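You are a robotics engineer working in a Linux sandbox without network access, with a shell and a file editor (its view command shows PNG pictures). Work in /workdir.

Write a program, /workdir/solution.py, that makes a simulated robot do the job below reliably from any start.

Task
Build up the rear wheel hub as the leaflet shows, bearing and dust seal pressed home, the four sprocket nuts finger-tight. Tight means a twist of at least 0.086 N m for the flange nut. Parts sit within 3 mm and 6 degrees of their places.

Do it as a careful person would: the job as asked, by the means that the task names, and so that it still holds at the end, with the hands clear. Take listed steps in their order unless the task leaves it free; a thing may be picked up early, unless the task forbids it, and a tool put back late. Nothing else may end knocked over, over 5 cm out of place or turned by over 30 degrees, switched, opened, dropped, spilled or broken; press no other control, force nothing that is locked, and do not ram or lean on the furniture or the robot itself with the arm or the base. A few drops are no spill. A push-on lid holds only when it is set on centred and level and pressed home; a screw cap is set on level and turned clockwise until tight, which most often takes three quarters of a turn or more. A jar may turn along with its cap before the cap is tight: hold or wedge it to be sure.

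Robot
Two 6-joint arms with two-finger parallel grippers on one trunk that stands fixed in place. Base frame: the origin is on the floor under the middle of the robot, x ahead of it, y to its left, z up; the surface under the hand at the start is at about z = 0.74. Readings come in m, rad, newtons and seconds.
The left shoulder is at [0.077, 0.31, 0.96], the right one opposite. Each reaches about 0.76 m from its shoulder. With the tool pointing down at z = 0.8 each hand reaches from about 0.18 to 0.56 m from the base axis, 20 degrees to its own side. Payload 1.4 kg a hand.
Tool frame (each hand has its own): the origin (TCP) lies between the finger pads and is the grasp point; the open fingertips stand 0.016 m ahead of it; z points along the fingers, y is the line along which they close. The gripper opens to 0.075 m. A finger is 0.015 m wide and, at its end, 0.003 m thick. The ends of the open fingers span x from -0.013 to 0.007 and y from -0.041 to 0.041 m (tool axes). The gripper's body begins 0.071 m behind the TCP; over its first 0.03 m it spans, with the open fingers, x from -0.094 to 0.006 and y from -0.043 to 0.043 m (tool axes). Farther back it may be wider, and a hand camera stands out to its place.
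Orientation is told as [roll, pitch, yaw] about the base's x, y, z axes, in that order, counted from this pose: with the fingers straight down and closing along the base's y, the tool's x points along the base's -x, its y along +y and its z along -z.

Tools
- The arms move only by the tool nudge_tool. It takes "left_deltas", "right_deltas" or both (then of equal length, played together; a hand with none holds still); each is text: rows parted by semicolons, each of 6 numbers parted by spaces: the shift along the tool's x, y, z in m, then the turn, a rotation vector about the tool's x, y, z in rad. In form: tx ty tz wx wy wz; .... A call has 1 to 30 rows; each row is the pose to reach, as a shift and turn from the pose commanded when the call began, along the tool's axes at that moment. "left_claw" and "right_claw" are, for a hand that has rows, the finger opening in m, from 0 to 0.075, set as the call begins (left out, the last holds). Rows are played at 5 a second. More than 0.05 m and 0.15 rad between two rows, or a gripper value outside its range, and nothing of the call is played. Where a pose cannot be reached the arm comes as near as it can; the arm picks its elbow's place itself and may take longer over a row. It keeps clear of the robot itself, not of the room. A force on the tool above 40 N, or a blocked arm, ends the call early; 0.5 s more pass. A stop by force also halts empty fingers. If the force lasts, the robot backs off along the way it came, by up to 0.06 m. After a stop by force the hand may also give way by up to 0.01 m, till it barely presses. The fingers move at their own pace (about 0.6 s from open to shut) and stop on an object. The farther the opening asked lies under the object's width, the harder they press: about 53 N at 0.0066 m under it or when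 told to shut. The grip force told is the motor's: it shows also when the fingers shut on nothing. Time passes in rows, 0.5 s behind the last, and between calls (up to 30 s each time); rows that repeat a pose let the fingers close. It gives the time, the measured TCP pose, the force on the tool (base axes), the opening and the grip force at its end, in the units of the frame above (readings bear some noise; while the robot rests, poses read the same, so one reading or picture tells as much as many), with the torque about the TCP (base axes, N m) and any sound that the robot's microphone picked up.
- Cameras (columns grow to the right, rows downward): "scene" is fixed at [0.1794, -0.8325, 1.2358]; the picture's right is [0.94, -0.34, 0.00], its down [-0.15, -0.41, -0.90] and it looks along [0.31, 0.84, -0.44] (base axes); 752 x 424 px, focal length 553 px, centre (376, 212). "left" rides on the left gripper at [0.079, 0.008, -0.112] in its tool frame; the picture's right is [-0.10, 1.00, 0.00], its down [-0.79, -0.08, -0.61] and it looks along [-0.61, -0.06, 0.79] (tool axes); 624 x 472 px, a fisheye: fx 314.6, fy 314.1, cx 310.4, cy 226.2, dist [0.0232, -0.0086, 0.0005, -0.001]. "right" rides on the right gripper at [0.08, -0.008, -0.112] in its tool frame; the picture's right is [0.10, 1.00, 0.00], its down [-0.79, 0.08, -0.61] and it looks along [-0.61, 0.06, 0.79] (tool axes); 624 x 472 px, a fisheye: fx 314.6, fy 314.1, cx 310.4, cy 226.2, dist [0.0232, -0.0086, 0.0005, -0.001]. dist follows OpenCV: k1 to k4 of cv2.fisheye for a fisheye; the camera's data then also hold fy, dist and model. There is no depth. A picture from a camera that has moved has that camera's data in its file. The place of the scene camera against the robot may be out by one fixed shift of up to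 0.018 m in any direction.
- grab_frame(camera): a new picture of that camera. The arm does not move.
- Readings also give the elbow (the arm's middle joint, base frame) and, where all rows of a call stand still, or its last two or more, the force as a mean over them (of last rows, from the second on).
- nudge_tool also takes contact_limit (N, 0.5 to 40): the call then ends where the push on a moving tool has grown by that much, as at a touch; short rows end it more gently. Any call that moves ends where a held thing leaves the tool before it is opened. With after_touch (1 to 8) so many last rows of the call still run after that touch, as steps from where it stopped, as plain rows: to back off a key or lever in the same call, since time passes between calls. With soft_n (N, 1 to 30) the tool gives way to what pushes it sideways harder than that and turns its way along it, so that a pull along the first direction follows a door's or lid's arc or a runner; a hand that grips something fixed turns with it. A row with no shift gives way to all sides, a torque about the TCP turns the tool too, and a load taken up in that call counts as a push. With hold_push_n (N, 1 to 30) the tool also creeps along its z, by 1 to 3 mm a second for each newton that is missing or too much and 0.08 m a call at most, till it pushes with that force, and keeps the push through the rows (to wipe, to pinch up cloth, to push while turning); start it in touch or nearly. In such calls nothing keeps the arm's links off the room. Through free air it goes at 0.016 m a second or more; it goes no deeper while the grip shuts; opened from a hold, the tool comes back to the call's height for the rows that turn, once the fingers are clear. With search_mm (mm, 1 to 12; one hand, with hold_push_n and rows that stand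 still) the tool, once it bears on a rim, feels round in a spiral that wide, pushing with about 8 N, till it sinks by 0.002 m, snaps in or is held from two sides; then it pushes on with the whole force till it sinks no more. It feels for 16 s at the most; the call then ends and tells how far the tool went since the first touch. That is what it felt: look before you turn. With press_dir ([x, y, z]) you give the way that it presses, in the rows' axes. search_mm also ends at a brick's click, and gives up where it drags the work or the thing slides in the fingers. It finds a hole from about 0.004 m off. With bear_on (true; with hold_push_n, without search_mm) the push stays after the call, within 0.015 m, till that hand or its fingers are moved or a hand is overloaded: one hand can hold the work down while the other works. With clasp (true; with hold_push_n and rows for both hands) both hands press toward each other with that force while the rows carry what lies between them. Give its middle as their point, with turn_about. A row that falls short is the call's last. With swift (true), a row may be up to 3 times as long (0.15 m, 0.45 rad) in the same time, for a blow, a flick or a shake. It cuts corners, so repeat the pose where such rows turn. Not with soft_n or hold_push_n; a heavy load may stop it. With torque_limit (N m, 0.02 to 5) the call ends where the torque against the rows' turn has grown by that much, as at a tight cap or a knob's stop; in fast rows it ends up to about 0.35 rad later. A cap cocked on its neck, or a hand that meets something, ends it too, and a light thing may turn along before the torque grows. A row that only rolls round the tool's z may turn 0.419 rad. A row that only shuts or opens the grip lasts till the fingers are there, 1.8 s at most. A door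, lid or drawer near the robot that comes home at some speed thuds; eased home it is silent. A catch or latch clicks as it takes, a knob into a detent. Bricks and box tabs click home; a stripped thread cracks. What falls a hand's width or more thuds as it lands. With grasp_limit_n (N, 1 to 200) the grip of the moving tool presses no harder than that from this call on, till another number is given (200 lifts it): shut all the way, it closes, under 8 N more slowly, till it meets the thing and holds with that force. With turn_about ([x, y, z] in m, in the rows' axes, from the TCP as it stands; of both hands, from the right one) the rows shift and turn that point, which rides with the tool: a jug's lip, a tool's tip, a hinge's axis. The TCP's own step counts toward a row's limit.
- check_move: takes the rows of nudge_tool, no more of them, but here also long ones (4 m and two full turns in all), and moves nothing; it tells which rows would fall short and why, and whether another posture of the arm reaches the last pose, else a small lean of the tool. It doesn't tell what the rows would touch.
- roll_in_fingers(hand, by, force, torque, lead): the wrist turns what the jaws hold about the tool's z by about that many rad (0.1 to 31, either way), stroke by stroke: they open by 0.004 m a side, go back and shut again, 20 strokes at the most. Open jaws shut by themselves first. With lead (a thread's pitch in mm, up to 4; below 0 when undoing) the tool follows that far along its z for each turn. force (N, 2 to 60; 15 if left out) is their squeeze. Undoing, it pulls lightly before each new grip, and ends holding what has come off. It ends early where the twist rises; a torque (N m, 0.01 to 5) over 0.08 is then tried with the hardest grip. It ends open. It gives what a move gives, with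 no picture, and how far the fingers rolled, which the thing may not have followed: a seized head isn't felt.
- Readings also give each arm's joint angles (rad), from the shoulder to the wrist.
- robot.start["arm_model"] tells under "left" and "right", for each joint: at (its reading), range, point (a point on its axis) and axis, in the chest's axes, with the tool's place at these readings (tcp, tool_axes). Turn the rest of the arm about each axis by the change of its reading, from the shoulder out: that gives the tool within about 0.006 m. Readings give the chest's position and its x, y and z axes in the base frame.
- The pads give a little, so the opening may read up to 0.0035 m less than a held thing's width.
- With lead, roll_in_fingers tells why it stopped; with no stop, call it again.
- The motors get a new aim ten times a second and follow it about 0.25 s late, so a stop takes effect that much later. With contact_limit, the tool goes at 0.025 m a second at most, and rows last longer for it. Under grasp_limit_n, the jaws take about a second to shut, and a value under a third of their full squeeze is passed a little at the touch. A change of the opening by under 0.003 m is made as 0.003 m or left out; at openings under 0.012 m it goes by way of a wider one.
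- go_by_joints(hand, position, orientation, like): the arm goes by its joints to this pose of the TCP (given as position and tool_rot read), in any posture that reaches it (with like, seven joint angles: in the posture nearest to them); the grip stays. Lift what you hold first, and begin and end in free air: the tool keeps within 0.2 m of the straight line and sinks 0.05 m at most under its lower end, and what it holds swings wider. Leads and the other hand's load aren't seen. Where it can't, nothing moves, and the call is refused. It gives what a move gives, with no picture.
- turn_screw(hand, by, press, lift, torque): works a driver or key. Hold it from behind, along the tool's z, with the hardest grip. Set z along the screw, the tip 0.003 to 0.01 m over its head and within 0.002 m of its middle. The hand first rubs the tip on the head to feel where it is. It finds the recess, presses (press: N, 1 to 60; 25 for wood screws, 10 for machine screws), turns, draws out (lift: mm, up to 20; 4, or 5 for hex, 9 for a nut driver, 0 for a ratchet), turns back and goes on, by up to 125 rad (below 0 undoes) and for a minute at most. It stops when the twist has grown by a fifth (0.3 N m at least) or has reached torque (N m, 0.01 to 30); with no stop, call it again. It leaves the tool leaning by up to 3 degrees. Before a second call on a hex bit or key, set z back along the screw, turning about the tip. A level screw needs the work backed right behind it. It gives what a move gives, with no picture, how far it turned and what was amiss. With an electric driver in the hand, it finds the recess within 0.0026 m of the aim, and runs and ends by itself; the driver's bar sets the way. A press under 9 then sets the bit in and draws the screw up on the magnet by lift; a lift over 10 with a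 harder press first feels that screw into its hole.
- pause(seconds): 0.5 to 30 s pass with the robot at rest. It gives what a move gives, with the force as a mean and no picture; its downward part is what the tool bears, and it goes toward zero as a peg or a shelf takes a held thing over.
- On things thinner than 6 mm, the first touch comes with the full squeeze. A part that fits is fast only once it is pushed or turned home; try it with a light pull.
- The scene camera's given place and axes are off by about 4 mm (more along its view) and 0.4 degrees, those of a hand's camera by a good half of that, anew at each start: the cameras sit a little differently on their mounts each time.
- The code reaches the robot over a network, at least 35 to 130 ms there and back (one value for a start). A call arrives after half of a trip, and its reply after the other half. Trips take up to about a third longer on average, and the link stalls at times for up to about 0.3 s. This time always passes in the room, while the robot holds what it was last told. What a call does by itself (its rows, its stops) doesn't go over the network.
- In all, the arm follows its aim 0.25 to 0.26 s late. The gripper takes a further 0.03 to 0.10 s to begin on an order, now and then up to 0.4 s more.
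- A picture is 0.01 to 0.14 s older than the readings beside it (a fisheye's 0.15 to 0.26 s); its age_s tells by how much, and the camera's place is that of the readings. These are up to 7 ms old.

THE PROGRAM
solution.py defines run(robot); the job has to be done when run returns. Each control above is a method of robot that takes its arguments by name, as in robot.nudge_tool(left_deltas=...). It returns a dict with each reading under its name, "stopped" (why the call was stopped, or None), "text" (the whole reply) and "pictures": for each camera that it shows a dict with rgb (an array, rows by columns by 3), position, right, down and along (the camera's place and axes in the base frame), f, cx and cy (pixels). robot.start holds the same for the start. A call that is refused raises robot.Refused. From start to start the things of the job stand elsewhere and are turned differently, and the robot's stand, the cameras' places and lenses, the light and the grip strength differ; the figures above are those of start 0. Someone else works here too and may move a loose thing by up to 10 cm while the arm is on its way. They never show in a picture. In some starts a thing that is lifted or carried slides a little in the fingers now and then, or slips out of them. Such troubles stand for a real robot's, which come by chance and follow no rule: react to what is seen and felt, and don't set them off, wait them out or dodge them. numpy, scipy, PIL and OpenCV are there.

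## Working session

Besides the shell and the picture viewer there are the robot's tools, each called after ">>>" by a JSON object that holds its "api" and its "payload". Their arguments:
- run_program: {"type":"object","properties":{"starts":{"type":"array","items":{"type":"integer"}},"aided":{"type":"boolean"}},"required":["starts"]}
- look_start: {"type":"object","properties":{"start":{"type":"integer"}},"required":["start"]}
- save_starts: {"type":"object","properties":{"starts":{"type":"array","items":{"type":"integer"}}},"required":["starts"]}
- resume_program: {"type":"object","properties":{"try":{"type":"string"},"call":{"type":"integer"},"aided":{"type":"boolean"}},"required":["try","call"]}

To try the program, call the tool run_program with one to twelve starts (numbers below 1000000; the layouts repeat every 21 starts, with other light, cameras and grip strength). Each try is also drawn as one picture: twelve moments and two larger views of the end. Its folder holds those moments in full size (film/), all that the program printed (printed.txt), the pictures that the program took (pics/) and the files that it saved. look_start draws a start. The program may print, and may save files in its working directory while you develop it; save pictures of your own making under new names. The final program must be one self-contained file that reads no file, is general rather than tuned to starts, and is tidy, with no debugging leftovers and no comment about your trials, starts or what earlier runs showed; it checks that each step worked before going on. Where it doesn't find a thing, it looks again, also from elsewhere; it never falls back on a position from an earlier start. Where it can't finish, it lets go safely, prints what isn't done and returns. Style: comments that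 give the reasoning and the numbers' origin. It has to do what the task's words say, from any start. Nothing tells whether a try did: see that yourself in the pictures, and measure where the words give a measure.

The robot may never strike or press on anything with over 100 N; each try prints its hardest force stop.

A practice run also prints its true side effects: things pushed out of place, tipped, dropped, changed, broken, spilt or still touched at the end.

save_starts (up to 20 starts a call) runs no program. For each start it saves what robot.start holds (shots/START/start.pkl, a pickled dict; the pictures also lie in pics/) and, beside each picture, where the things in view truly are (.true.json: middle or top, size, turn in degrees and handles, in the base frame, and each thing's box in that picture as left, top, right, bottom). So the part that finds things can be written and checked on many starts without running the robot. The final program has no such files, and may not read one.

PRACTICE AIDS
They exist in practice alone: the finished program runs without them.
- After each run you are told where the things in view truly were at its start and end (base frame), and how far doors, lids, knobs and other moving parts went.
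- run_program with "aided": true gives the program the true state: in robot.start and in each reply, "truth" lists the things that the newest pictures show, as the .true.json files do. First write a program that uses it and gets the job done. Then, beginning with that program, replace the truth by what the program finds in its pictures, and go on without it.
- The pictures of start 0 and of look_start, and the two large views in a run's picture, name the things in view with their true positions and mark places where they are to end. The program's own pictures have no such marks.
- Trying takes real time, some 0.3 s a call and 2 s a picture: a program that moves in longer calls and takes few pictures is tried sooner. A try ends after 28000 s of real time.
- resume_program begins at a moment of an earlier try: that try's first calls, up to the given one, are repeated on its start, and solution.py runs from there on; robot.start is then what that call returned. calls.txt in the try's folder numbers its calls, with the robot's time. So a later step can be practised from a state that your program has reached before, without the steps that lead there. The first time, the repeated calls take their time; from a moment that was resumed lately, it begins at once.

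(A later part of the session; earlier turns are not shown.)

```bash
cd /workdir && cat src/f_hand.py; cat dev/y5.py; cat dev/t46.py; cat dev/mk.sh
```

```text
# ---------------------------------------------------------------- a hand at work

GAP = 14 * MM                    # how much wider than a part the fingers stand when they go down over it
SHUT = 13 * MM                   # an opening at which the fingers hide little and don't yet count as a grip
RAKE = 0.06                      # how far a part is drawn that no grip reaches
# Points on the fingers (which move out by half the opening), and on rail, wrist and camera, in the tool's frame.
FINGER_POINTS = np.array([(x, side * thick, 16 - rise) for side in (-1, 1) for rise, thick in ((0, 3), (6, 4), (13, 5.5), (25, 7.5), (45, 15.5), (62, 22))
                          for x in np.linspace(6, -6.5 - 0.88 * rise, 3 + (rise > 20))]) * MM
BODY_POINTS = np.array([*itertools.product((6, -25, -60, -94), (-46, -15, 15, 46), (-68,)), *itertools.product((-94,), (-45, 0, 45), (-54, -100)),
                        *itertools.product((-79, -9), (-35, 35), (-170, -240)), *itertools.product((75, 97), (-16, 16), (-110, -132))]) * MM


class Setback(Exception):
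    """A step didn't go as planned. It can be tried again."""


class Hand(Arm):
    def __init__(self, robot, side, readings, bench):
        super().__init__(robot, side, readings)
        self.bench, self.berth = bench, tool_pose((0.25, 0.42 * np.sign(SHOULDERS[side][1]), 0.97), 0)
        self.part, self.grip, self.width = None, None, 0.0     # what it holds, its pose in the tool's frame, the opening
        # What the joints' friction leaves an arrival short by, where the last one was, and how many there were in a row.
        self.trim, self.arrival, self.arrivals = np.zeros(6), np.eye(4), 0

    # -- what can be reached, and how easily

    def range(self, places):
        return length(places[..., :2] - self.foot(self.errors)[:2, 3])

    def outline(self, opening):
        """Points on the hand, and on what it holds, in the tool's frame; also for a list of openings."""
        points = np.vstack([FINGER_POINTS, BODY_POINTS] + ([apply(self.grip, self.part.kind.hull)] if self.part else []))
        outward = np.zeros_like(points)
        outward[:len(FINGER_POINTS), 1] = np.sign(FINGER_POINTS[:, 1]) / 2
        return points + np.multiply.outer(opening, outward)

    def clearance(self, poses, opening, *but):
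        points = apply(poses, self.outline(opening))
        tips, body = (z.min(axis=-1) - TABLE for z in np.split(points[..., 2], np.cumsum([len(FINGER_POINTS), len(BODY_POINTS)]), -1)[:2])
        # The fingertips may come right down to the bench.
        return np.minimum(self.bench.clearance(points, *but), np.where(tips > -MM, body, tips))

    def effort(self, poses, opening, lift, *but):
        """A cost for each of the tool's poses, in radians of lean; infinite if it, or `lift` above it, can't be had."""
        slack = np.minimum(self.slack(poses), self.slack(shift(z=lift) @ poses))
        room = np.zeros(slack.shape)
        room[slack > 0] = self.clearance(poses[slack > 0], np.broadcast_to(opening, slack.shape)[slack > 0], *but)
        cost = abs(self.solve(poses)[..., 4:]) @ (0.15, 0.05) + 1.5 * np.maximum(0.2 - slack, 0) + 40 * np.maximum(12 * MM - room, 0)
        return np.where(room > 2 * MM, cost, np.inf)

    def blinded(self, poses, *but):
        """Whether, at each of the tool's poses, a part stands between the camera and the fingertips."""
        sight = np.linspace((0, 0, TIPS), self.given_mount[:3, 3], 8)[2:-1]
        return self.bench.clearance(apply(poses, sight), *but) < 0.01

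    def within_reach(self, pose):
        """The pose, drawn back toward the shoulder as far as need be."""
        out = (pose[:3, 3] - SHOULDERS[self.side]) * [1, 1, 0]
        poses = np.array([shift(*-out / length(out) * back) @ pose for back in np.arange(0, 0.1, 2 * MM)])
        return poses[np.minimum(self.slack(poses), 0).argmax()]

    def vantages(self, point, distances, swings, rolls=(0,)):
        """The free poses from which the camera sees a point above the fingers, the least contorted first."""
        ahead, poses, costs = heading(point - SHOULDERS[self.side]), [], []
        for distance, swing, roll, lean in itertools.product(distances, swings, rolls, np.arange(-0.1, 0.9, 0.1)):
            axes = tool_pose((0, 0, 0), ahead + swing, lean) @ turn(z=roll)
            poses.append(shift(*point - apply(axes, self.given_mount[:3, 3] + distance * np.array([-0.35, 0, 0.94]))) @ axes)
            costs.append(abs(lean) + 0.4 * abs(swing))
        poses = np.array(poses)[np.argsort(costs)]
        high = poses[:, 2, 3] > self.bench.skyline() + 0.05
        return poses[high & (self.slack(poses) > 0.05) & (self.clearance(poses, 0.075) > 0.03)]

    # -- moving

    def give(self, joints, force, point=(0, 0, 0)):
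        """How far past their place the soft joints have to be aimed to exert this force at a point of the tool."""
        lever = forward(joints)[:3, :3] @ point
        return jacobian(joints).T @ np.r_[force, np.cross(lever, force)] / STIFFNESS

    def aim_for(self, pose):
        joints = self.solve(moved(pose, self.trim))
        return joints + (self.give(joints, self.part.kind.weight * UP, self.grip[:3, 3]) if self.part else 0)

    def slipped(self):
        return bool(self.part) and abs(self.opening() - self.width) > 5 * MM

    def move(self, path, claw=None, **options):
        stop = self.play(path, claw, **options)
        if self.slipped():
            raise Setback(f"the {self.part.kind.name} slipped out of the fingers")
        if stop:
            raise Setback(stop)

    def work_jaws(self, claw, rows=4, squeeze=200):
        """Opens or shuts the fingers. The jolt of it can read as a force that stops the call; then a second one follows."""
        if self.play([self.aim] * rows, claw, grasp_limit_n=squeeze):
            self.move([self.aim] * rows, claw)

    def through(self, aims, pace):
        path = []
        for aim in aims:
            path += self.rows_to(aim, pace, path[-1] if path else None)
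        return path

    def climb(self, pose, height):
        """Poses that lead straight up from this one until hand and load are above `height`."""
        rise = height - apply(pose, self.outline(self.opening()))[:, 2].min()
        return [pose] + [self.within_reach(shift(z=z) @ pose) for z in np.linspace(0, rise, int(np.ceil(max(rise, 0) / 0.02)) + 1)[1:]]

    def rise(self, height=None):
        poses = self.climb(self.pose(), height or self.bench.skyline() + 0.02)[1:]
        if poses:
            self.move(self.through(map(self.aim_for, poses), 0.02))
        if self.adrift:
            self.anchor()

    def travel(self, pose, claw=None, rest=1):
        """Goes up, across and down to a pose, high enough to clear everything on the way."""
        opening = max(self.opening(), claw or 0)
        for height in self.bench.skyline() + np.array([0.02, 0.04, 0.07, 0.11]):
            down = self.climb(pose, height)[::-1]
            across = self.rows_to(self.solve(down[0]), 0.015, self.solve(self.climb(self.pose(), height)[-1]))
            if self.clearance(self.true_pose(np.array(across)), opening).min() > 0.012:
                break
        else:
            raise Setback("no clear way for the hand")
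        self.rise(height)
        path = self.through(map(self.aim_for, down[:1] + down), 0.025 if self.part else 0.035)
        self.move(path + path[-1:] * rest, claw)

    def arrive(self, pose):
        """Comes to a pose with every joint turning its usual way, so that friction stops it equally short each time."""
        joints, aim = self.solve(pose), self.aim_for(pose)
        axes, drop = turn(z=joints[0])[:3, :3], 12 * MM
        run = joints - self.solve(moved(pose, np.r_[axes @ (-drop * abs(pose[:2, 2] @ axes[:2, 0]), 0, drop), axes @ (2 * DEG, 0, 0)]))
        run[5] = run[5] if abs(run[5]) > 0.015 else 0.02
        self.move(self.rows_to(aim - run, 0.02) + [aim - run * left for left in (1, 0.65, 0.35, 0.15, 0, 0)])
        LOG("arrive", self, pose)
        # Each arrival also has a chance error of about 1 mm, so the trim is a mean over those at one place.
        self.arrivals = self.arrivals + 1 if length(offset(self.arrival, pose)[:3]) < 0.06 else 1
        self.arrival, bound = pose, spread(6, 8, 1.5, 1.5)
        self.trim = np.clip(self.trim + offset(self.pose(), pose) / min(self.arrivals + 0.4, 3.5), -bound, bound)

    def creep(self, *poses, pace=3 * MM):
        """Moves slowly through these poses, and keeps whatever push the arm has."""
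        lead = self.aim - self.joints()
        path = self.through([self.solve(pose) + lead for pose in poses], pace)
        self.move(path + path[-1:])

    def bear(self, newtons):
        """Pushes down with this force, beside the weight of what is held."""
        joints = self.joints()
        path = self.rows_to(joints + self.give(joints, -newtons * UP), 0.015)
        return self.play(path + path[-1:] * 2)

    def look_at(self, point, distances=(0.26, 0.3, 0.35, 0.42)):
        for distance in distances:
            poses = self.vantages(np.array(point), [distance], (0, -0.4, 0.4, -0.8, 0.8))
            if len(poses):
                self.travel(poses[0], None if self.part else SHUT, rest=4)
                return self.look()
        raise Setback("no pose to look from")

    def parked(self):
        return length(self.pose()[:3, 3] - self.berth[:3, 3]) < 0.05

    def park(self):
        if not self.parked():
            self.travel(self.berth)

    # -- taking and letting go

    def sight(self, part, pixels):
        """Looks at a loose part, unless others hide it. From close by, fingers and glare spoil the match, and a poorer one will do."""
        view = self.look()
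        hidden = view.hidden(apply(part.pose, part.shape.points), self.bench.around(part.pose, part)).mean() > 0.4
        if not hidden and self.bench.resight(view, part, pixels) < (DOUBTFUL if pixels > 10 else DOUBTFUL - 0.12):
            self.bench.lose(part)
            raise Setback(f"the {part.kind.name} isn't where it was")
        return view

    def take(self, part, grasp, width):
        """Grips a part, with the tool at `grasp` in its frame. Each look, from nearer, corrects the next move."""
        def above(lift):
            return shift(z=lift) @ part.pose @ grasp

        name, claw = part.kind.name, min(width + GAP, 0.075)
        depth = part.shape.height - apply(grasp, (0, 0, TIPS))[2]
        hover = self.within_reach(above(max(depth + 0.03, 0.05)))
        self.travel(hover, claw, rest=0)
        self.arrive(hover)
        self.bench.review(self.sight(part, 20), part)
        if part.level == TABLE and np.isinf(self.effort(above(0)[None], claw, 0.02, part)[0]):
            raise Setback(f"the {name} has to be taken another way")
        self.arrive(self.within_reach(above(depth + 9 * MM)))
        self.sight(part, 8)
        for tolerance in np.array([1.2, 1.5, 2, 3]) * MM:
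            self.arrive(above(0))
            miss = offset(self.sight(part, 4).tool, above(0))
            LOG("miss", miss)
            if length(miss[:2]) < 1.3 * tolerance and abs(miss[2]) < tolerance * (1 + (part.shape.height > 0.02) / 2):
                break
        else:
            raise Setback(f"the fingers don't get round the {name}")
        self.work_jaws(0, 7, part.kind.squeeze)
        # The pads give by up to 3.5 mm, and rubber by more.
        if not -6.5 * MM < self.opening() - width < 3 * MM:
            self.bench.lose(part)
            raise Setback(f"the grip on the {name} is {self.opening() / MM:.1f} mm wide")
        view = self.look()
        fit = view.fit(part.kind.gripped, part.pose, spread(2, 0.7, 0.2 + 200 * part.kind.radius ** 2, 5), self.bench.around(part.pose, part), reach=5)
        self.bench.parts.remove(part)
        self.part, self.grip, self.width = part, inverse(view.tool) @ fit.pose, self.opening()
        LOG("grip", self, view, fit, grasp)

    def let_go(self, pose):
        """Opens the fingers a little; the part is then taken to be at `pose`."""
        part, self.part = self.part, None
        part.pose = pose
        self.bench.parts.append(part)
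        self.work_jaws(max(self.width + 0.01, 0.015))
        return part

    def carry_over(self, goal):
        """Carries the held part to above a goal, and looks."""
        pose = self.climb(goal @ inverse(self.grip), self.bench.skyline() + 0.012)[-1]
        self.travel(pose, rest=0)
        self.arrive(pose)
        return self.look()

    def see_held(self, view, *near):
        """Takes the part's pose in the fingers from a view: it may have slid."""
        kind, guess = self.part.kind, view.tool @ self.grip
        # One picture tells little of a small part's range and tilt, so these are let be unless the part has clearly shifted.
        doubt = spread(0.3, 0.3, 0.2 + 300 * kind.radius ** 2, 2)
        fit = view.fit(kind.gripped, guess, doubt, near, reach=4)
        if fit.match < SURE + 0.05:
            shifted = view.fit(kind.gripped, view.slide(kind.gripped, guess, 16, near), doubt * [1, 1, 1, 3, 3, 2], near, reach=7)
            fit = shifted if shifted.match > fit.match + 0.12 else fit
        self.grip = inverse(view.tool) @ fit.pose
        LOG("held", self, view, fit, guess)
        return fit

    def set_down(self, goal):
        """Stands the held part on the bench."""
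        self.see_held(self.carry_over(goal))
        self.arrive(shift(z=6 * MM) @ goal @ inverse(self.grip))
        self.creep(shift(z=-2 * MM) @ goal @ inverse(self.grip))
        self.bear(0.5)
        self.let_go(levelled(self.pose() @ self.grip, TABLE)).level = TABLE
        self.rise()

    def drag(self, goal):
        """Slides the held part along the bench."""
        start = self.pose() @ self.grip
        run = offset(start, goal) * [1, 1, 0, 0, 0, 1]
        self.creep(*[moved(start, run * share) @ inverse(self.grip) for share in np.linspace(0, 1, 12)[1:]], pace=8 * MM)
        self.creep(moved(start, run) @ inverse(self.grip))
        self.bear(0)
        part = self.let_go(self.pose() @ self.grip)
        self.rise()
        self.sight(part, 15)

    def tip_out(self, goal):
        """Lets go of the held part just over the bench, to fall as it will, and draws the fingers back along themselves."""
        self.carry_over(goal)
        pose = goal @ inverse(self.grip)
        self.arrive(shift(z=8 * MM) @ pose)
        self.arrive(pose)
        self.bench.lose(self.let_go(goal))
        self.creep(self.within_reach(shift(z=5 * MM) @ self.pose() @ shift(z=-0.04)), pace=5 * MM)
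        self.rise()

    def rake(self, part):
        """Draws a part from beyond any grip. Rolled on its side, the open hand lies almost flat, with its lower finger on the part's top."""
        ahead, claw = heading(part.pose[:3, 3] - SHOULDERS[self.side]), 0.05
        points = apply(inverse(upright(part.pose[:3, 3], ahead)) @ part.pose, part.shape.points)
        # Reaching over the far edge, the slanting finger hooks the part; short of it there is only friction.
        edge = points[abs(points[:, 1]) < 7 * MM, 0].max() + 4 * MM
        choices = list(itertools.product(np.arange(edge, -3 * MM, -2 * MM), np.arange(0.8, 1.4, 0.03), (-1, 1)))
        # The fingertips stand 0.24 rad off the wrist's axis. Swung by as much, they reach farthest.
        poses = np.array([upright((0, 0, 0), ahead) @ tool_pose((out, 0, part.shape.height), -0.24 * side, lean) @ turn(z=side * np.pi / 2)
                          @ shift(y=side * (claw / 2 + 3 * MM), z=-TIPS) for out, lean, side in choices])
        back = upright((0, 0, 0), ahead) @ shift(-RAKE) @ upright((0, 0, 0), -ahead)
        costs = sum(self.effort(way @ shift(*part.pose[:3, 3]) @ poses, claw, 0.02, part) for way in (np.eye(4), back))
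        costs += np.array(choices) @ (-150, 1, 0)
        track = np.linspace(part.pose[:2, 3], (back @ part.pose)[:2, 3], 8)
        if np.isinf(costs.min()) or self.bench.gaps(track, part).min() < part.kind.radius:
            return False

        def above(lift):
            return shift(*part.pose[:3, 3] + lift * UP) @ poses[costs.argmin()]

        LOG("rake", part.kind.name, np.array(choices[costs.argmin()]), self.range(part.pose[:2, 3]))
        self.travel(self.within_reach(above(0.03)), claw, rest=0)
        for lift in (0.02, 8 * MM, 5 * MM):
            self.arrive(self.within_reach(above(lift)))
            LOG("miss", offset(self.pose(), above(lift)))
            self.sight(part, 15)
        self.creep(shift(z=-8 * MM) @ self.pose())
        self.bear(3)
        start = self.pose()
        self.creep(*[shift(*back[:3, 3] * share) @ start for share in np.linspace(0, 1, 7)[1:]])
        part.pose = back @ part.pose
        self.bench.lose(part)
        self.rise()
        return True
try:
    job.persevere(job.get_bearings); job.base,=job.find(HUBS); job.choose_site()
    r=job.hands[0].readings; r.pop('pictures',None); dump('ck01.pkl',dict(job=job,n=DEV['n'],step=1)); W('CHECKPOINT',1)
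    def rng(p): return min(h.range(p.pose[:2,3]) for h in job.hands)
    kind=NUTS if int(os.getcwd().split('start')[-1])%21==3 else DAMPERS
    job.look_for(kind,4)
    for i in range(3):
        part=max(job.bench.all(kind),key=rng); hand=job.use(job.nearest_hand(part.pose[:2,3]))
        print('range %.3f'%rng(part),mm(part.pose[:2,3]),'posture',kind.postures.index(part.kind))
        if rng(part)<.64: break
        try: print(hand.rake(part))
        except Setback as e: print('Setback',e)
        job.recover()
    job.persevere(job.withdraw)
except Exception: _print(traceback.format_exc()[-700:]); W(traceback.format_exc())
from off import *
S=load('/workdir/runs/041_start24/ck13.pkl',NoRobot); J=S['job']; B=J.bench; h=J.hands[0]
part=[p for p in B.parts if p.kind is NUTS and not p.fitted][0]
ahead = heading(part.pose[:3, 3] - SHOULDERS[h.side])
for op in (0,.03,.05,.075):
 for side in (-1,1):
  for roll in (90,70,110):
    ch=list(itertools.product(np.arange(20,-10,-1.),np.arange(.9,1.55,.03),np.arange(-.4,.41,.08)))
    P=np.array([shift(*part.pose[:3,3])@upright((0,0,0),ahead)@tool_pose((out*MM,0,part.shape.height),yaw,lean)@turn(z=side*roll*DEG)@shift(y=side*(3*MM+op/2),z=-TIPS) for out,lean,yaw in ch])
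    ok=(h.slack(P)>0)&(h.slack(shift(z=.02)@P)>0)&(h.clearance(P,op,part)>2*MM)
    i=ok.argmax(); print(op,side,roll,np.round(ch[i],2) if ok.any() else None,np.round(h.solve(P[i]),2),'%.1f'%(1e3*h.clearance(P[i:i+1],op,part)[0]))
#!/bin/bash
# dev build: mk.sh "{'until':3}"   final build: mk.sh final
cd /workdir
if [ "$1" = final ]; then cat src/[a-z]_*.py | grep -v '^ *LOG(' > solution.py; else echo "${1:-dict()}" > dev/cfg.txt; cat src/[a-z]_*.py dev/log.py > solution.py; fi
python -m py_compile solution.py
```

```bash
cd /workdir && cat dev/off.py | head -80; cat dev/log.py; grep -n "CHECKPOINT" runs/043_start*/log.txt; cat runs/043_start3/printed.txt
```

```text
import sys,glob,pickle,time; sys.path.insert(0,'/workdir/dev')
exec(''.join(open(f).read() for f in sorted(glob.glob('/workdir/src/[a-z]_*.py'))))
np.set_printoptions(precision=4,suppress=True,linewidth=200)
class FakeArm:
    def __init__(s,cam,tool,side): s.cam,s.tool,s.side=cam,tool,side
    def true_pose(s,q): return s.tool
    def mount(s): return inverse(s.tool)@s.cam
def mkview(l,raw=False):
    cam,tool=l['raw'] if raw else (l['camera'],l['tool'])
    return View(dict(rgb=l['rgb'],f=l['focal'][0],fy=l['focal'][1],cx=l['centre'][0],cy=l['centre'][1],dist=l['bend'][:4][::-1]),FakeArm(cam,tool,l['side']),None,l['opening'])
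def sheet(ims,cols,name='/workdir/v/m.png',size=None):
    if size: ims=[cv2.resize(i,(size,size*i.shape[0]//i.shape[1]),interpolation=cv2.INTER_AREA) for i in ims]
    while len(ims)%cols: ims.append(ims[0]*0)
    cv2.imwrite(name,np.vstack([np.hstack(ims[i:i+cols]) for i in range(0,len(ims),cols)]))
SURV=[0,1,2,3,4,5,6,7,8,9,13,19]
def surv(i): return pickle.load(open(f'/workdir/runs/028_start{i}/survey.pkl','rb'))
def truth_pose(t):
    T=upright((*t['centre'][:2],t['foot_top_z'][0]),t['yaw']*DEG)
    return T
_x=open('/workdir/dev/xlib.py').read(); exec(_x[_x.index('def draw('):_x.index('def look_pose')])
import json
def loadpic(f):
    p={k:(np.array(v) if isinstance(v,list) else v) for k,v in json.load(open(f[:-4]+'.json')).items()}; p['rgb']=cv2.imread(f)[...,::-1].copy(); return p
def alltruth(i):
    out=[]
    for f in glob.glob(f'/workdir/shots/{i}/pics/*.true.json'):
        for t in json.load(open(f))['things']:
            if not any(t['name']==o['name'] and t['centre']==o['centre'] for o in out): out.append(t)
    return out
def rawarms(i):
    class FR: start=pickle.load(open(f'/workdir/shots/{i}/start.pkl','rb'))
    return {h:Arm(FR,h,dict(FR.start)) for h in SHOULDERS}
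def rawview(arms,f,opening=.05):
    a=arms[f[:-4].split('_')[-1]]; p=loadpic(f); return View(p,a,a.joints(camera_pose(p)@inverse(a.given_mount)),opening)
def LOG(*a): pass
_x=open('/workdir/dev/log.py').read(); exec(_x[_x.index('import pickle'):_x.index('def LOG')]); 
class NoRobot:
    class Refused(Exception): pass
def kload(f):
    return load(f,NoRobot)


# ---- development logger (never part of the final program)
import pickle, os, traceback, io
np.set_printoptions(precision=3,suppress=True,linewidth=200)
DEV=dict(n=0,t=0,truth=[],pic=0,step=0,job=None)
def W(*a):
    with open('log.txt','a') as f: print('#%d t%.0f'%(DEV['n'],DEV['t']),*a,file=f)
def tilt_of(pose): return np.arccos(np.clip(pose[2,2],-1,1))
def mm(v): return '['+' '.join('%.1f'%x for x in np.ravel(v)*1e3)+']'
def six(v): return '['+' '.join('%.1f'%x for x in v*([1e3]*3+[57.3]*3))+']'
def extra(r): return ' | '.join(l for l in r['text'].split('\n') if not l.startswith(('time','left_','right_','chest','stops so far')) and 'joints allow' not in l and l)
class Spy:
    def __init__(s,robot): s.robot=robot; s.start=robot.start; s.Refused=robot.Refused
    def __getattr__(s,k):
        def f(**a):
            try: r=getattr(s.robot,k)(**a)
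            except s.Refused as e: W('REFUSED',k,e); raise
            DEV['n']+=1; DEV['t']=r.get('time',DEV['t'])
            if k=='grab_frame': DEV['truth']=r.get('truth') or []
            elif extra(r) and 'go_by' not in k: W('  said:',extra(r)[:200])
            return r
        return f
def draw(view,items,name=None,half=None,size=400):
    pts=[]
    for shape,pose,*o in items:
        e=view.seen_edges(shape,pose,o[0] if o else ())
        if len(e)==0: continue
        _,px,n,_=view.trace(e,pose); m,c=view.nearest_edges(px,n,2); pts.append(np.c_[px,(abs(m)<.6)&(c>.5)])
    pts=np.vstack(pts) if pts else np.array([[312,230,0.]])
    c=(pts[:,:2].max(0)+pts[:,:2].min(0))/2; hw=half or max(45,np.ptp(pts[:,:2],axis=0).max()/2+15); sc=size/2/hw
    M=np.array([[sc,0,size/2-c[0]*sc],[0,sc,size/2-c[1]*sc]]); im=cv2.warpAffine(view.rgb[...,::-1].copy(),M,(size,size),flags=cv2.INTER_CUBIC)
    for u in pts: cv2.circle(im,tuple(int(v) for v in (u[:2]@M[:,:2].T+M[:,2])*16),14,(0,255,0) if u[2] else (0,0,255),-1,cv2.LINE_AA,4)
    if name:
        os.makedirs('d',exist_ok=True); cv2.putText(im,name,(3,14),0,.5,(0,255,255),1); cv2.imwrite('d/'+name+'.jpg',im,[1,88])
    return im
class Pk(pickle.Pickler):
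    def persistent_id(s,o):
        if isinstance(o,Spy): return 'robot'
        if isinstance(o,(Kind,Shape)):
            for k,v in globals().items():
                if v is o: return k
            for K in KINDS:
                for i,P in enumerate(K.postures):
                    if o is P or o is P.shape: return 'KINDS[%d].postures[%d]'%(KINDS.index(K),i)+('' if o is P else '.shape')
        if isinstance(o,type) and o.__name__=='Refused': return 'refused'
        if isinstance(o,type) and globals().get(o.__name__) is o and o.__name__ in('Job','Hand','Bench','Part','View','Fit','Arm','Calibration'): return o.__name__
def dump(name,o):
    with open(name,'wb') as f: Pk(f).dump(o)
def load(name,robot=None):
    class U(pickle.Unpickler):
        def persistent_load(s,k): return robot if k=='robot' else getattr(robot,'Refused',None) if k=='refused' else eval(k)
    return U(open(name,'rb')).load()
def keep(tag,view,**o):
    os.makedirs('k',exist_ok=True); v=View.__new__(View); v.__dict__={k:x for k,x in view.__dict__.items() if k not in('image','grain','colours','past_hand','arm')}
    dump('k/%04d_%s.pkl'%(DEV['n'],tag),dict(view=v,truth=DEV['truth'],**o))
TN=dict(sprocket='chain')
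def true_of(kind,near):
    L=[t for t in DEV['truth'] if TN.get(kind.name,kind.name) in t['name'] and not(kind.name=='sprocket' and 'carrier' in t['name'])]
    if L:
        t=min(L,key=lambda t:length(np.array(t['centre'][:2])-near[:2])); return np.array([*t['centre'][:2],t['foot_top_z'][0]]),t
    return None,None
def true_rel(part_kind,pose):
    J=DEV['job']; b,_=true_of(J.base.kind,J.base.pose[:3,3])
    if b is None: return ''
    p,t=true_of(part_kind,pose[:3,3]+b-J.base.pose[:3,3])
    return '' if p is None else 'TRUE-est %s h%.0f'%(mm((p-b)-(pose[:3,3]-J.base.pose[:3,3])),1e3*np.ptp(t['foot_top_z']))
def LOG(tag,*a):
    J=DEV['job']; name='%04d_%s'%(DEV['n'],tag)
    if tag in('ferry','drag','fetch','flip'):
        p=a[0]; W(tag,p.part.kind.name,p.hand.side,'lean %.2f cost %.2f'%(np.arccos(min(1,-p.grasp[2,2])),p.cost),mm(p.part.pose[:2,3]),'->',mm(p.goal[:2,3]))
    elif tag=='gauge':
        rel,held,view,hand=a; base=DEV['basefit']; W(tag,six(rel),'m %.2f %.2f'%(held.match,base.match),'w%.1f'%(hand.opening()*1e3),true_rel(hand.part.kind,held.pose))
        draw(view,[(hand.part.shape,held.pose,J.bench.around(J.base.pose)),(J.base.shape,J.base.pose,J.bench.around(J.base.pose,J.base)+[(hand.part.shape,held.pose)])],name); keep(tag,view,held=hand.part,fit=held,parts=J.bench.parts,base=J.base)
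    elif tag=='height':
        part,h,fit,view=a; W(tag,part.kind.name,'%.1f tilt %.1f m %.2f'%(h*1e3,tilt_of(inverse(J.base.pose)@fit.pose)/DEG,fit.match),true_rel(part.kind,fit.pose))
        draw(view,[(part.shape,fit.pose,J.bench.around(part.pose,part))],name); keep(tag,view,part=part,parts=J.bench.parts,base=J.base)
    elif tag=='identify':
        views,kinds,guess,fits,ev=a
        if len(kinds)>1 and max(f.match for f in fits.ravel())>.45:
            p,t=true_of(kinds[0],guess[:3,3]); W(tag,kinds[0].name,mm(guess[:2,3]),'->',np.argmax(ev),np.round(ev),[round(float(max(f.match for f in e)),2) for e in fits],'TRUE',t and (mm(p-guess[:3,3]),t.get('tilt'),'h%.0f'%(1e3*np.ptp(t['foot_top_z']))))
            best=fits[np.argmax(ev)]; v=J.bench.best_views(views,kinds[0],guess)[0]; draw(v,[(kinds[np.argmax(ev)].shape,best[0].pose)],name+'%d'%(guess[1,3]*1e3)); keep(tag+'%d'%(guess[1,3]*1e3),v,guess=guess,sort=kinds[0],parts=J.bench.parts)
    elif tag=='patch':
        if J.bench.dropped and a[2]>.35: W(tag,a[0],mm(a[1]),'s %.2f m %.2f'%a[2:])
    elif tag=='base':
        view,fit,others,held=a; d=offset(J.base.pose,fit.pose); DEV['basefit']=fit; _,T=true_of(J.base.kind,fit.pose[:3,3]); ye=wrapped(yaw_of(fit.pose)-T['yaw']*DEG,np.pi/2)/DEG if T else 0; abs(ye)>2.5 and W('  YAW ERROR %.1f'%ye)
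        if fit.match<.5 or (not held and (length(d[:3])>.004 or abs(d[5])>.02)): W('  base m %.2f'%fit.match,six(d)); draw(view,[(J.base.shape,fit.pose,others)],name); keep(tag,view,parts=J.bench.parts,base=J.base,others=others)
    elif tag=='sight':
        part,view,m,old=a; (m<.6 or length(offset(old,part.pose)[:3])>.0025) and W(tag,part.kind.name,'m %.2f moved'%m,six(offset(old,part.pose)),'z %.1f'%(1e3*(part.pose[2,3]-TABLE))); draw(view,[(part.shape,part.pose)],name)
    elif tag=='grip':
        hand,view,fit,grasp=a; W(tag,'w%.1f m %.2f'%(hand.opening()*1e3,fit.match),'off',six(offset(np.eye(4),grasp@hand.grip))); draw(view,[(hand.part.shape,fit.pose)],name)
    elif tag=='arrive':
        h,P=a
        with open('arrive.txt','a') as f: _print(DEV['n'],int(h.side=='left'),h.part.kind.weight if h.part else 0,h.arrivals,*np.r_[P[:3,3],offset(h.pose(),P),h.trim].round(5),file=f)
    elif tag=='held':
        hand,view,fit,guess=a
        if length(offset(guess,fit.pose)[:3])>.001 or fit.match<.55: W('  held m %.2f slid'%fit.match,six(offset(guess,fit.pose))); draw(view,[(hand.part.shape,fit.pose)],name)
    elif tag in('circle','press','stroke','miss'): W(tag,*[six(x) if isinstance(x,np.ndarray) else '%.4g'%x if isinstance(x,float) else x for x in a])
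    else: W(tag,*['%.4g'%x if isinstance(x,float) else x for x in a])
def upgrade(job):
    fresh=Job(job.hands[0].robot)
    for o,f in [(job,fresh),(job.bench,fresh.bench),*zip(job.hands,fresh.hands)]:
        for k,v in f.__dict__.items(): o.__dict__.setdefault(k,v)
_print=print
def print(*a,**k):
    if not k: W('>>',*a)
    if k or not str(a[0]).startswith('Done'): _print(*[str(x)[:110] for x in a] if not k else a,**k)
def run(robot):
    R=Spy(robot); cfg=eval(open('/workdir/dev/cfg.txt').read())
    if cfg.get('resume'):
        S=load(cfg['resume'],R); job=S['job']; DEV.update(n=S['n'],step=S['step']); job.refusal=R.Refused; upgrade(job); exec(cfg.get('fix',''))
    else: job=Job(R)
    DEV['job']=job; left=[s for s in job.steps()[DEV['step']:cfg.get('until')] if s[0] not in cfg.get('skip',())]
    try:
        while left and job.persevere(left[0][1]):
            print('Done:',left.pop(0)[0]); DEV['step']+=1
            r=job.hands[0].readings; r.pop('pictures',None); dump('ck%02d.pkl'%DEV['step'],dict(job=job,n=DEV['n'],step=DEV['step'])); W('CHECKPOINT',DEV['step'])
        job.persevere(job.withdraw)
    except Exception: _print(traceback.format_exc()[-700:]); W(traceback.format_exc())
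    print('Not done: '+left[0][0] if left else 'ALL DONE','t=%.0f'%DEV['t'])
_run=run
def run(robot):
    cfg=eval(open('/workdir/dev/cfg.txt').read())
    if not cfg.get('exp'): return _run(robot)
    R=Spy(robot)
    if cfg.get('resume'): S=load(cfg['resume'],R); job=S['job']; DEV.update(n=S['n'],step=S['step']); job.refusal=R.Refused; upgrade(job)
    else: job=Job(R)
    DEV['job']=job; g=dict(globals(),job=job,R=R); exec(open('/workdir/dev/'+cfg['exp']).read(),g)
runs/043_start13/log.txt:20:#56 t109 CHECKPOINT 1
runs/043_start24/log.txt:20:#57 t112 CHECKPOINT 1
runs/043_start3/log.txt:20:#57 t114 CHECKPOINT 1
runs/043_start45/log.txt:20:#57 t112 CHECKPOINT 1
runs/043_start55/log.txt:20:#57 t114 CHECKPOINT 1
runs/043_start66/log.txt:20:#56 t114 CHECKPOINT 1
range 0.750 [770.0 68.3] posture 0
False
range 0.750 [770.0 68.3] posture 0
False
range 0.750 [770.0 68.3] posture 0
False
```

```bash
cd /workdir && cat src/e_bench.py
```

```text
# ---------------------------------------------------------------- the kinds of parts

ALL_TURNS = np.array([turn(z=yaw) for yaw in np.arange(24) * 15 * DEG])
LEANS = tuple(np.arange(14) * 0.07)       # at 0.91 rad the camera comes down to the bench
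SURE, DOUBTFUL = 0.6, 0.4        # shares of a shape's edges that match: on bare wood about 0.2 do
TIPS = 16 * MM                   # from the TCP to the fingertips


def round_grips(radius, z, width, angles, at=0):
    """Grips (x, y, height of the fingertips, yaw, width) that close along a radius of a circle about (at, 0)."""
    return [(at + radius * np.cos(a), radius * np.sin(a), z, a + side * np.pi / 2, width) for a in angles for side in (-1, 1)]


class Kind:
    """A sort of part. It looks alike in `turns` places round its axis (0: in all), and `discs` (x, y, radius, top) cover it."""

    def __init__(self, name, shape, colour, grips, count=1, turns=0, discs=None, rough=(), weight=0.3, rest=0, squeeze=200):
        self.name, self.shape, self.colour, self.count, self.turns = name, shape, colour, count, turns
        self.grips, self.rough, self.weight, self.rest, self.squeeze = grips, list(rough), weight, rest * MM, squeeze
        self.discs = np.array(discs or [(0, 0, shape.radius / MM, shape.height / MM)]) * MM
        self.radius = (length(self.discs[:, :2]) + self.discs[:, 2]).max()
        self.sort, self.postures, self.flips, self.sure = self, [self], [], SURE
        self.gripped, self.leans = shape, LEANS          # how it looks in the fingers, and how far they may lean to lift it
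        self.hull = np.vstack([arc(radius, z, at=(x, y))[::3, :3] * MM for x, y, radius, top in self.discs / MM for z in (0, top)])

    def may_fall(self, rotation, turns, discs, grips, flips, sure=SURE):
        """Adds a way to lie. Let go after any of the rotations `flips` (in degrees, the best first), it lies nearer to upright."""
        shape = Shape([self.shape.sharp], self.shape.solid, self.shape.barrels, self.shape.set_on_bench(rotation))
        fallen = Kind(self.name, shape, self.colour, grips, turns=turns, discs=discs, squeeze=min(self.squeeze, 20))
        fallen.sort, fallen.flips = self, [shape.set_on_bench(turn(*np.multiply(flip, DEG))) for flip in flips]
        fallen.sure = sure
        self.postures.append(fallen)

    def yaws(self):
        """The turns to start a fit from: so close that the part's rim moves by 7 mm from one to the next."""
        return np.arange(0, 2 * np.pi / self.turns - 0.01, min(7 * MM / self.radius, 20 * DEG)) if self.turns else [0.0]

    def likenesses(self):
        """The turns that leave the part as it is."""
        return ALL_TURNS[::len(ALL_TURNS) // self.turns if self.turns else 1]

    def doubt(self, across):
        """How far a part that stands on the bench may be from where it is thought to be; the rack may tilt its sprocket."""
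        return spread(across, 3, 3, 6) if self.rest else spread(across, 1.5, 0.4, 8)

    @functools.cache
    def grasps(self, leans, rough):
        """The tool's poses in the part's frame, with the width, the lean and a cost for each."""
        grasps = []
        for (x, y, z, yaw, width, *cost), lean in itertools.product(self.grips + self.rough * rough, leans):
            # The more the fingers lean, the more it is a corner, 6 mm off the axis, that grips and that is lowest.
            corner = 5.4 * np.sin(lean)
            tips = tool_pose(np.array([x, y, z + (6 - abs(corner)) * abs(np.sin(lean))]) * MM, yaw, lean)
            grasps.append((tips @ shift(x=-corner * MM, z=-TIPS), width * MM, lean, abs(lean) + sum(cost)))
        return [np.array(column) for column in zip(*grasps)]


ROUND, HALF_ROUND, QUARTERS = np.arange(36) * 10 * DEG, np.arange(18) * 10 * DEG, np.arange(4) * 90 * DEG
# The hub is drawn along by its wall, clear of the ribs and above the flange.
HUBS = Kind("hub", HUB, "grey", round_grips(58.4, 54, 4.2, np.add.outer(QUARTERS, np.arange(25, 66, 10) * DEG).ravel()),
            turns=4, discs=[(0, 0, 72, 50.3), (0, 0, 60.5, 62)], weight=0)
CARRIERS = Kind("carrier", CARRIER, "grey", round_grips(0, 27, 51.6, QUARTERS[:2]), turns=4,
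                discs=[(0, 0, 58, 24), (0, 0, 49, 41)], weight=4.7)
# The sprocket is wider than the fingers open, so they take it between bore and rim. It lies on a rack.
SPROCKETS = Kind("sprocket", SPROCKET, "black", round_grips(49.7, 1, 47, ROUND), turns=4, discs=[(0, 0, 74, 6)], weight=6.2, rest=9)
SPROCKETS.leans = LEANS[:3]      # leaning more, only the fingertips' corners hold the thin plate
# A damper is taken lightly, since it squashes, and across its middle, where it hangs level. Failing that it is taken
# by one lobe; out of reach, askew; at worst from corner to corner, which mostly just spins it round.
DAMPERS = Kind("damper", DAMPER, "black",
               round_grips(39.3, 14, 31.5, [0], -POCKET) + [(*grip, 0.35) for grip in round_grips(40, 15, 30.6, (-0.41, 0.41), -POCKET)],
               count=4, turns=1, squeeze=15, discs=[(1, 17.5, 21, 22), (1, -17.5, 21, 22)],
               rough=[(x, y, 12, yaw + skew, width, 0.45) for x, y, _, yaw, width in round_grips(40, 0, 31, (-0.5, -0.3, 0.3, 0.5), -POCKET)
                      for skew in (-0.15, 0, 0.15)]
               + [(-7.5, side * 10.3, 12, side * 67 * DEG + yaw, 58, 1.1) for side in (-1, 1) for yaw in QUARTERS[1::2]])
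DAMPERS.gripped = damper_shape(0.98)
BEARINGS = Kind("bearing", BEARING, "red", round_grips(0, 5.5, 36.6, HALF_ROUND))
# The seal is soft; held by its wall it stays round.
SEALS = Kind("seal", SEAL, "green", round_grips(16, 2.5, 8, ROUND), squeeze=12)
TUBES = Kind("tube", TUBE, "black", round_grips(0, 21, 18.9, HALF_ROUND))
COLLARS = Kind("collar", COLLAR, "plain", round_grips(0, 12, 22.4, HALF_ROUND))
NUTS = Kind("nut", NUT, "brass", round_grips(0, 4.5, 13, np.arange(3) * np.pi / 3), count=4, turns=6, squeeze=30)
# Large parts come first, so that no small one is made out in a piece of a large one.
KINDS = [HUBS, CARRIERS, SPROCKETS, DAMPERS, BEARINGS, SEALS, TUBES, COLLARS, NUTS]

# How a part may lie that has slipped out of the fingers. Taken with the fingers leaning one way and let go with them
# leaning the other, it turns by a right angle or so; the rest it falls by itself, or it takes a second go.
FLIP_LEANS = tuple(np.arange(-8, 14) * 0.07)
TUBES.may_fall(turn(y=90 * DEG), 2, [(x, 0, 12.6, 19) for x in (-8.5, 8.5)], [(x, 0, 3, yaw, 18.9) for x in (-6, 0) for yaw in (0, np.pi)],
               [(0, 85, 0), (0, 74, 0)])
COLLARS.may_fall(turn(y=90 * DEG), 2, [(0, 0, 15.5, 22.4)], [(x, 0, 5, yaw, 22.4) for x in (0, 3) for yaw in (0, np.pi)],
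                 [(0, -80, 0), (0, -66, 0)], sure=0.5)
NUTS.may_fall(turn(y=100 * DEG), 1, [(0, 0, 10, 17)], [(x, 0, 3, yaw, 15.5) for x in (0, 2) for yaw in (0, np.pi)], [(0, -85, 0), (0, -70, 0)], sure=0.53)
NUTS.may_fall(turn(y=np.pi), 6, [(0, 0, 8.6, 12)], [(0, 0, 5, yaw, 17) for yaw in (0, np.pi)], [(0, 85, 0), (0, 68, 0)])
# Upside down, a damper is taken by one lobe and stood on the other. From its outer or inner side or either end,
# it is tipped toward its bridge.
DAMPERS.may_fall(turn(y=np.pi), 1, [(0, 17.5, 21, 22), (0, -17.5, 21, 22)], round_grips(40, 13, 30.6, (np.pi - 0.5, np.pi + 0.5), POCKET),
                 [angle * np.array([side * np.cos(0.5), -np.sin(0.5), 0]) for angle in (105, 95, 85) for side in (-1, 1)])
for SPIN, TOP, PLACES in ((0, 36, (-14, 14)), (180, 36, (-14, 14)), (135, 52, (-13,)), (-135, 52, (13,))):
    DAMPERS.may_fall(turn(y=90 * DEG) @ turn(z=SPIN * DEG), 1, [(0, y, 16, TOP) for y in (-20, 0, 20)],
                     [(0, y, TOP - 16, yaw, 22) for y in PLACES for yaw in QUARTERS[1::2]], [(0, -55, 0), (0, -45, 0)], sure=0.68)


class Part:
    def __init__(self, kind, pose):
        self.kind, self.shape, self.pose, self.level, self.fitted = kind, kind.shape, pose, TABLE, False

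    def discs(self):
        """Rows of x, y, radius and the height of the top, on the bench."""
        tops = apply(self.pose, self.kind.discs[:, [0, 1, 3]])
        return np.c_[tops[:, :2], self.kind.discs[:, 2], tops[:, 2]]



# ---------------------------------------------------------------- the bench and what lies on it

CELL = 2.5 * MM
GRID = np.stack(np.meshgrid(np.arange(0.2, 0.96, CELL), np.arange(-0.7, 0.7, CELL), indexing="ij"), -1)


def disc(radius):
    return cv2.getStructuringElement(cv2.MORPH_ELLIPSE, (2 * round(radius / CELL) + 1,) * 2)


def lookup(chart, points):
    cells = np.clip(np.round((points[..., :2] - GRID[0, 0]) / CELL).astype(int), 0, np.array(chart.shape) - 1)
    return chart[cells[..., 0], cells[..., 1]]


def largest_patch(mask):
    """The convex hull of a mask's largest patch."""
    count, patches, sizes, _ = cv2.connectedComponentsWithStats(mask)
    hull = np.zeros_like(mask)
    if count > 1:
        cv2.fillConvexPoly(hull, cv2.convexHull(cv2.findNonZero(np.uint8(patches == 1 + sizes[1:, -1].argmax()))), 1)
    return hull


def stencil(kind, yaw):
    """Weights that count the cells under a part for it and those just round it against it."""
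    half = round(kind.radius / CELL) + 5
    inside = np.zeros((2 * half + 1,) * 2, np.uint8)
    corners = np.round(apply(turn(z=yaw), kind.hull)[:, 1::-1] / CELL * 16).astype(np.int32) + 16 * half
    cv2.fillConvexPoly(inside, cv2.convexHull(corners), 1, shift=4)
    inside, around = cv2.erode(inside, disc(CELL)), cv2.dilate(inside, disc(4 * CELL)) - inside
    return inside / inside.sum() - 0.7 * around / around.sum()


class Bench:
    def __init__(self):
        self.parts = []
        self.lost = []                               # kinds and last places of parts that have yet to be looked for
        self.dropped = set()                         # the kinds of which one may have fallen over
        self.hints = []                              # places where something was seen that may be a missing part
        # How far each cell lies inside the bench's free top. Until that is seen, it is taken to be what both hands reach.
        self.margin = np.min((0.24, 0.35) - abs(GRID - (0.54, 0)), axis=-1)
        # The leaflet's ends in y and its foot as a polynomial in y. Until it is seen, it is taken to be near and wide.
        self.leaflet = -1.0, 1.0, [0.0, 0.62]

    def all(self, kind):
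        return [part for part in self.parts if part.kind.sort is kind]

    def missing(self):
        return [kind for kind in KINDS if len(self.all(kind)) < kind.count]

    def around(self, pose, *but):
        """The parts, as (shape, pose), that are near enough to hide something at this pose."""
        return [(part.shape, part.pose) for part in self.parts
                if part not in but and length(part.pose[:2, 3] - pose[:2, 3]) < part.kind.radius + 0.1]

    def votes(self, views, colour, z, farthest):
        """For each cell at height z: how many views show it in this colour, and how many show it at all."""
        shown, seen = np.zeros((2, *GRID.shape[:2]), np.float32)
        for view in views:
            unexplained = np.uint8(view.past_hand)
            for part in self.parts:
                cv2.fillConvexPoly(unexplained, cv2.convexHull(np.int32(np.round(view.project(apply(part.pose, part.kind.hull))))), 0)
            unexplained = cv2.erode(unexplained, np.ones((7, 7)))
            pixels = np.float32(view.project(np.dstack([GRID, np.full(GRID.shape[:2], z)])))
            near = length(GRID - view.eye[:2]) < farthest
            shown += near * cv2.remap(unexplained * view.colours[colour], pixels, None, cv2.INTER_NEAREST)
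            seen += near * cv2.remap(unexplained, pixels, None, cv2.INTER_NEAREST)
        return shown, seen

    def best_views(self, views, kind, pose, *but):
        """The views that show most of a part at this pose, the best first."""
        shown = []
        for view in views:
            if view.in_frame(view.project(apply(pose, kind.hull))).mean() > 0.75:
                extents = [view.trace(edges, pose)[3].sum() for edges in (
                    view.seen_edges(kind.shape, pose, self.around(pose, *but)), view.seen_edges(kind.shape, pose, (), past_hand=False))]
                if extents[0] > 0.6 * extents[1]:
                    shown.append((extents[0], view))
        return [view for _, view in sorted(shown, key=lambda pair: -pair[0])]

    def refine(self, view, shape, guess, doubt, pixels, *but, yaws=(0,), reach=5):
        """The best fit of a shape within so many pixels of `guess`, from a start at each of these further turns."""
        others, fits = self.around(guess, *but), []
        for yaw in yaws:
            start = guess @ turn(z=yaw)
            # The slide gives a direction; the range is that which departs least from the guess, above all in height.
            ray = view.slide(shape, start, pixels, others)[:3, 3] - view.eye
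            weighted = ray / doubt[:3] ** 2
            start = rigid(start[:3, :3], view.eye + ray * (weighted @ (guess[:3, 3] - view.eye)) / (weighted @ ray))
            fits.append(view.fit(shape, start, doubt, others, reach))
        return best_fit(fits)

    def patches(self, views, kind):
        """Where a patch of this kind's colour and size stands out, as (score, pose), the likeliest first."""
        level = TABLE + kind.rest
        shown, seen = self.votes(views, kind.colour, level + kind.shape.height / 2, 0.45)
        # Floor and leaflet are grey and black too: along their borders nothing stands out.
        share = np.where(self.margin > 0, shown / (seen + 0.3), kind.colour in ("plain", "grey", "black"))
        yaws = kind.yaws()[::2] if kind.turns == 1 else [0.0]
        scores = np.array([cv2.filter2D(share, -1, stencil(kind, yaw)) for yaw in yaws])
        scores *= (self.margin > 0) & (self.gaps(GRID) > 0.5 * kind.discs[0, 2])
        while scores.max() > 0.28:
            index, *cell = np.unravel_index(scores.argmax(), scores.shape)
            yield scores.max(), upright((*GRID[tuple(cell)], level), yaws[index])
            scores *= length(GRID - GRID[tuple(cell)]) > max(kind.radius, 0.02)

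    def identify(self, views, kinds, guess, *but):
        """The part, of one of these kinds, that explains most of what the best two views show near `guess`, and how well it matches."""
        found = []
        for view in self.best_views(views, kinds[0], guess, *but)[:2]:
            for kind in kinds:
                # A damper's patch tells which way it lies, though not which is its front; unless it stands on end.
                lengthwise = kind.sort is DAMPERS and kind.shape.height < 0.04
                yaws = np.add.outer([0, np.pi], [-0.2, 0, 0.2]).ravel() if lengthwise else kind.yaws()
                found.append(self.refine(view, kind.shape, guess, kind.doubt(8), 12 + 12 * (kind.shape.height > 0.04), *but, yaws=yaws))
        if not found:
            return None, 0
        fits = np.reshape(found, (-1, len(kinds))).T
        evidence = [sum(fit.extent * (fit.match - kind.sure + 0.2) for fit in each) for kind, each in zip(kinds, fits)]
        best = best_fit(fits[np.argmax(evidence)])
        LOG("identify", views, kinds, guess, fits, evidence)
        return Part(kinds[np.argmax(evidence)], best.pose), best.match

    def search(self, views):
        """Adds the missing parts that these views show."""
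        self.hints = []
        for kind in self.missing():
            for score, guess in itertools.islice(self.patches(views, kind), 6 if kind.radius > 0.03 else 20):
                # The more ways a part may lie, the sooner something else fits: only a clear patch may be a fallen part.
                part, match = self.identify(views, kind.postures if kind in self.dropped and score > 0.4 else [kind], guess)
                LOG("patch", kind.name, guess[:2, 3], float(score), float(match))
                free = part and lookup(self.margin, part.pose[:2, 3]) > 3 * MM and self.gaps(part.pose[:2, 3]) > 0.5 * kind.discs[0, 2]
                if free and match > part.kind.sure:
                    self.parts.append(part)
                elif lookup(self.margin, guess[:2, 3]) > 0.015:
                    self.hints.append((score, kind, guess[:2, 3]))
                if kind not in self.missing():
                    break

    def resight(self, view, part, pixels):
        """Takes a loose part's place from this view. Returns how well it matched there."""
        guess = part.pose if part.kind.rest else levelled(part.pose, part.level)
        # A nut's flats show only from close by.
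        yaws = np.array([0, -20, 20]) * DEG if part.kind.sort is NUTS and pixels > 5 else [0]
        fit = self.refine(view, part.shape, guess, part.kind.doubt(0.4 * pixels), pixels, part, yaws=yaws)
        if fit.match > DOUBTFUL:
            part.pose = fit.pose if part.kind.rest else levelled(fit.pose, fit.pose[2, 3])
        LOG("sight", part, view, fit.match, guess)
        return fit.match

    def lose(self, part):
        self.parts.remove(part)
        self.lost.append((part.kind.sort, part.pose[:2, 3]))
        self.dropped.add(part.kind.sort)

    def review(self, view, *but):
        """Checks the loose parts near the hand, and strikes out those that are no longer where they were."""
        for part in [part for part in self.parts if not part.fitted and part not in but]:
            if length(part.pose[:2, 3] - view.tool[:2, 3]) < 0.1 + part.kind.radius and self.best_views([view], part.kind, part.pose, part):
                if self.resight(view, part, 12) < DOUBTFUL - 0.07:
                    self.lose(part)

    def discs(self, *but):
        return np.vstack([np.zeros((0, 4))] + [part.discs() for part in self.parts if part not in but])

    def gaps(self, places, *but):
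        """How far these places lie from the nearest part."""
        return functools.reduce(np.minimum, (length(places[..., :2] - (x, y)) - radius for x, y, radius, _ in self.discs(*but)), 1.0)

    def chart(self, views):
        """Finds the bench's top from where the views show wood, and on it the leaflet from where they show paper."""
        wood, seen = self.votes(views, "wood", TABLE, 0.6)
        paper, _ = self.votes(views, "grey", TABLE, 0.6)
        top = largest_patch(cv2.erode(np.uint8(wood > 0.6 * seen), disc(CELL)))
        paper = top * (paper > 0.5 * seen) * (wood < 0.15 * seen)
        for operation, radius in ((cv2.MORPH_CLOSE, 0.005), (cv2.MORPH_OPEN, 0.015), (cv2.MORPH_CLOSE, 0.04)):
            paper = cv2.morphologyEx(paper, operation, disc(radius))
        paper = largest_patch(paper)
        if paper.any():
            # Of the leaning leaflet only the foot is seen where it is.
            columns = np.flatnonzero(paper.any(axis=0))
            x, y = GRID[paper.argmax(axis=0)[columns], columns].T
            foot = np.polyfit(y[len(y) // 5:-len(y) // 5], x[len(y) // 5:-len(y) // 5], 1)
            ends = y[x < np.polyval(foot, y) + 0.03]
            self.leaflet = ends.min(), ends.max(), foot
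        # No finger reaches 0.8 m from its shoulder.
        reached = np.max([0.8 - length(GRID - shoulder[:2]) for shoulder in SHOULDERS.values()], axis=0)
        self.margin = np.min([cv2.distanceTransform(top, cv2.DIST_L2, 5) * CELL, reached,
                              self.off_leaflet(np.dstack([GRID, np.full(top.shape, TABLE)]))], axis=0)

    def off_leaflet(self, points):
        """How far points are from the leaflet. It leans back by some 30 degrees; 24 are allowed for."""
        right, left, foot = self.leaflet
        x, y, z = np.moveaxis(points, -1, 0)
        return np.maximum(np.maximum(right - y, y - left), 0.91 * (np.polyval(foot, y) + 0.45 * (z - TABLE) - x)) - 4 * MM

    def clearance(self, points, *but):
        """For each set of points: how near it comes to the leaflet or a part."""
        least = self.off_leaflet(points).min(axis=-1)
        for x, y, radius, top in self.discs(*but):
            least = np.minimum(least, np.maximum(length(points[..., :2] - (x, y)) - radius, points[..., 2] - top).min(axis=-1))
        return least

    def skyline(self):
        """The height of the highest part; that of the hub, if it is yet to be found."""
        return max(TABLE + HUB.height, self.discs()[:, 3].max(initial=0))
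```

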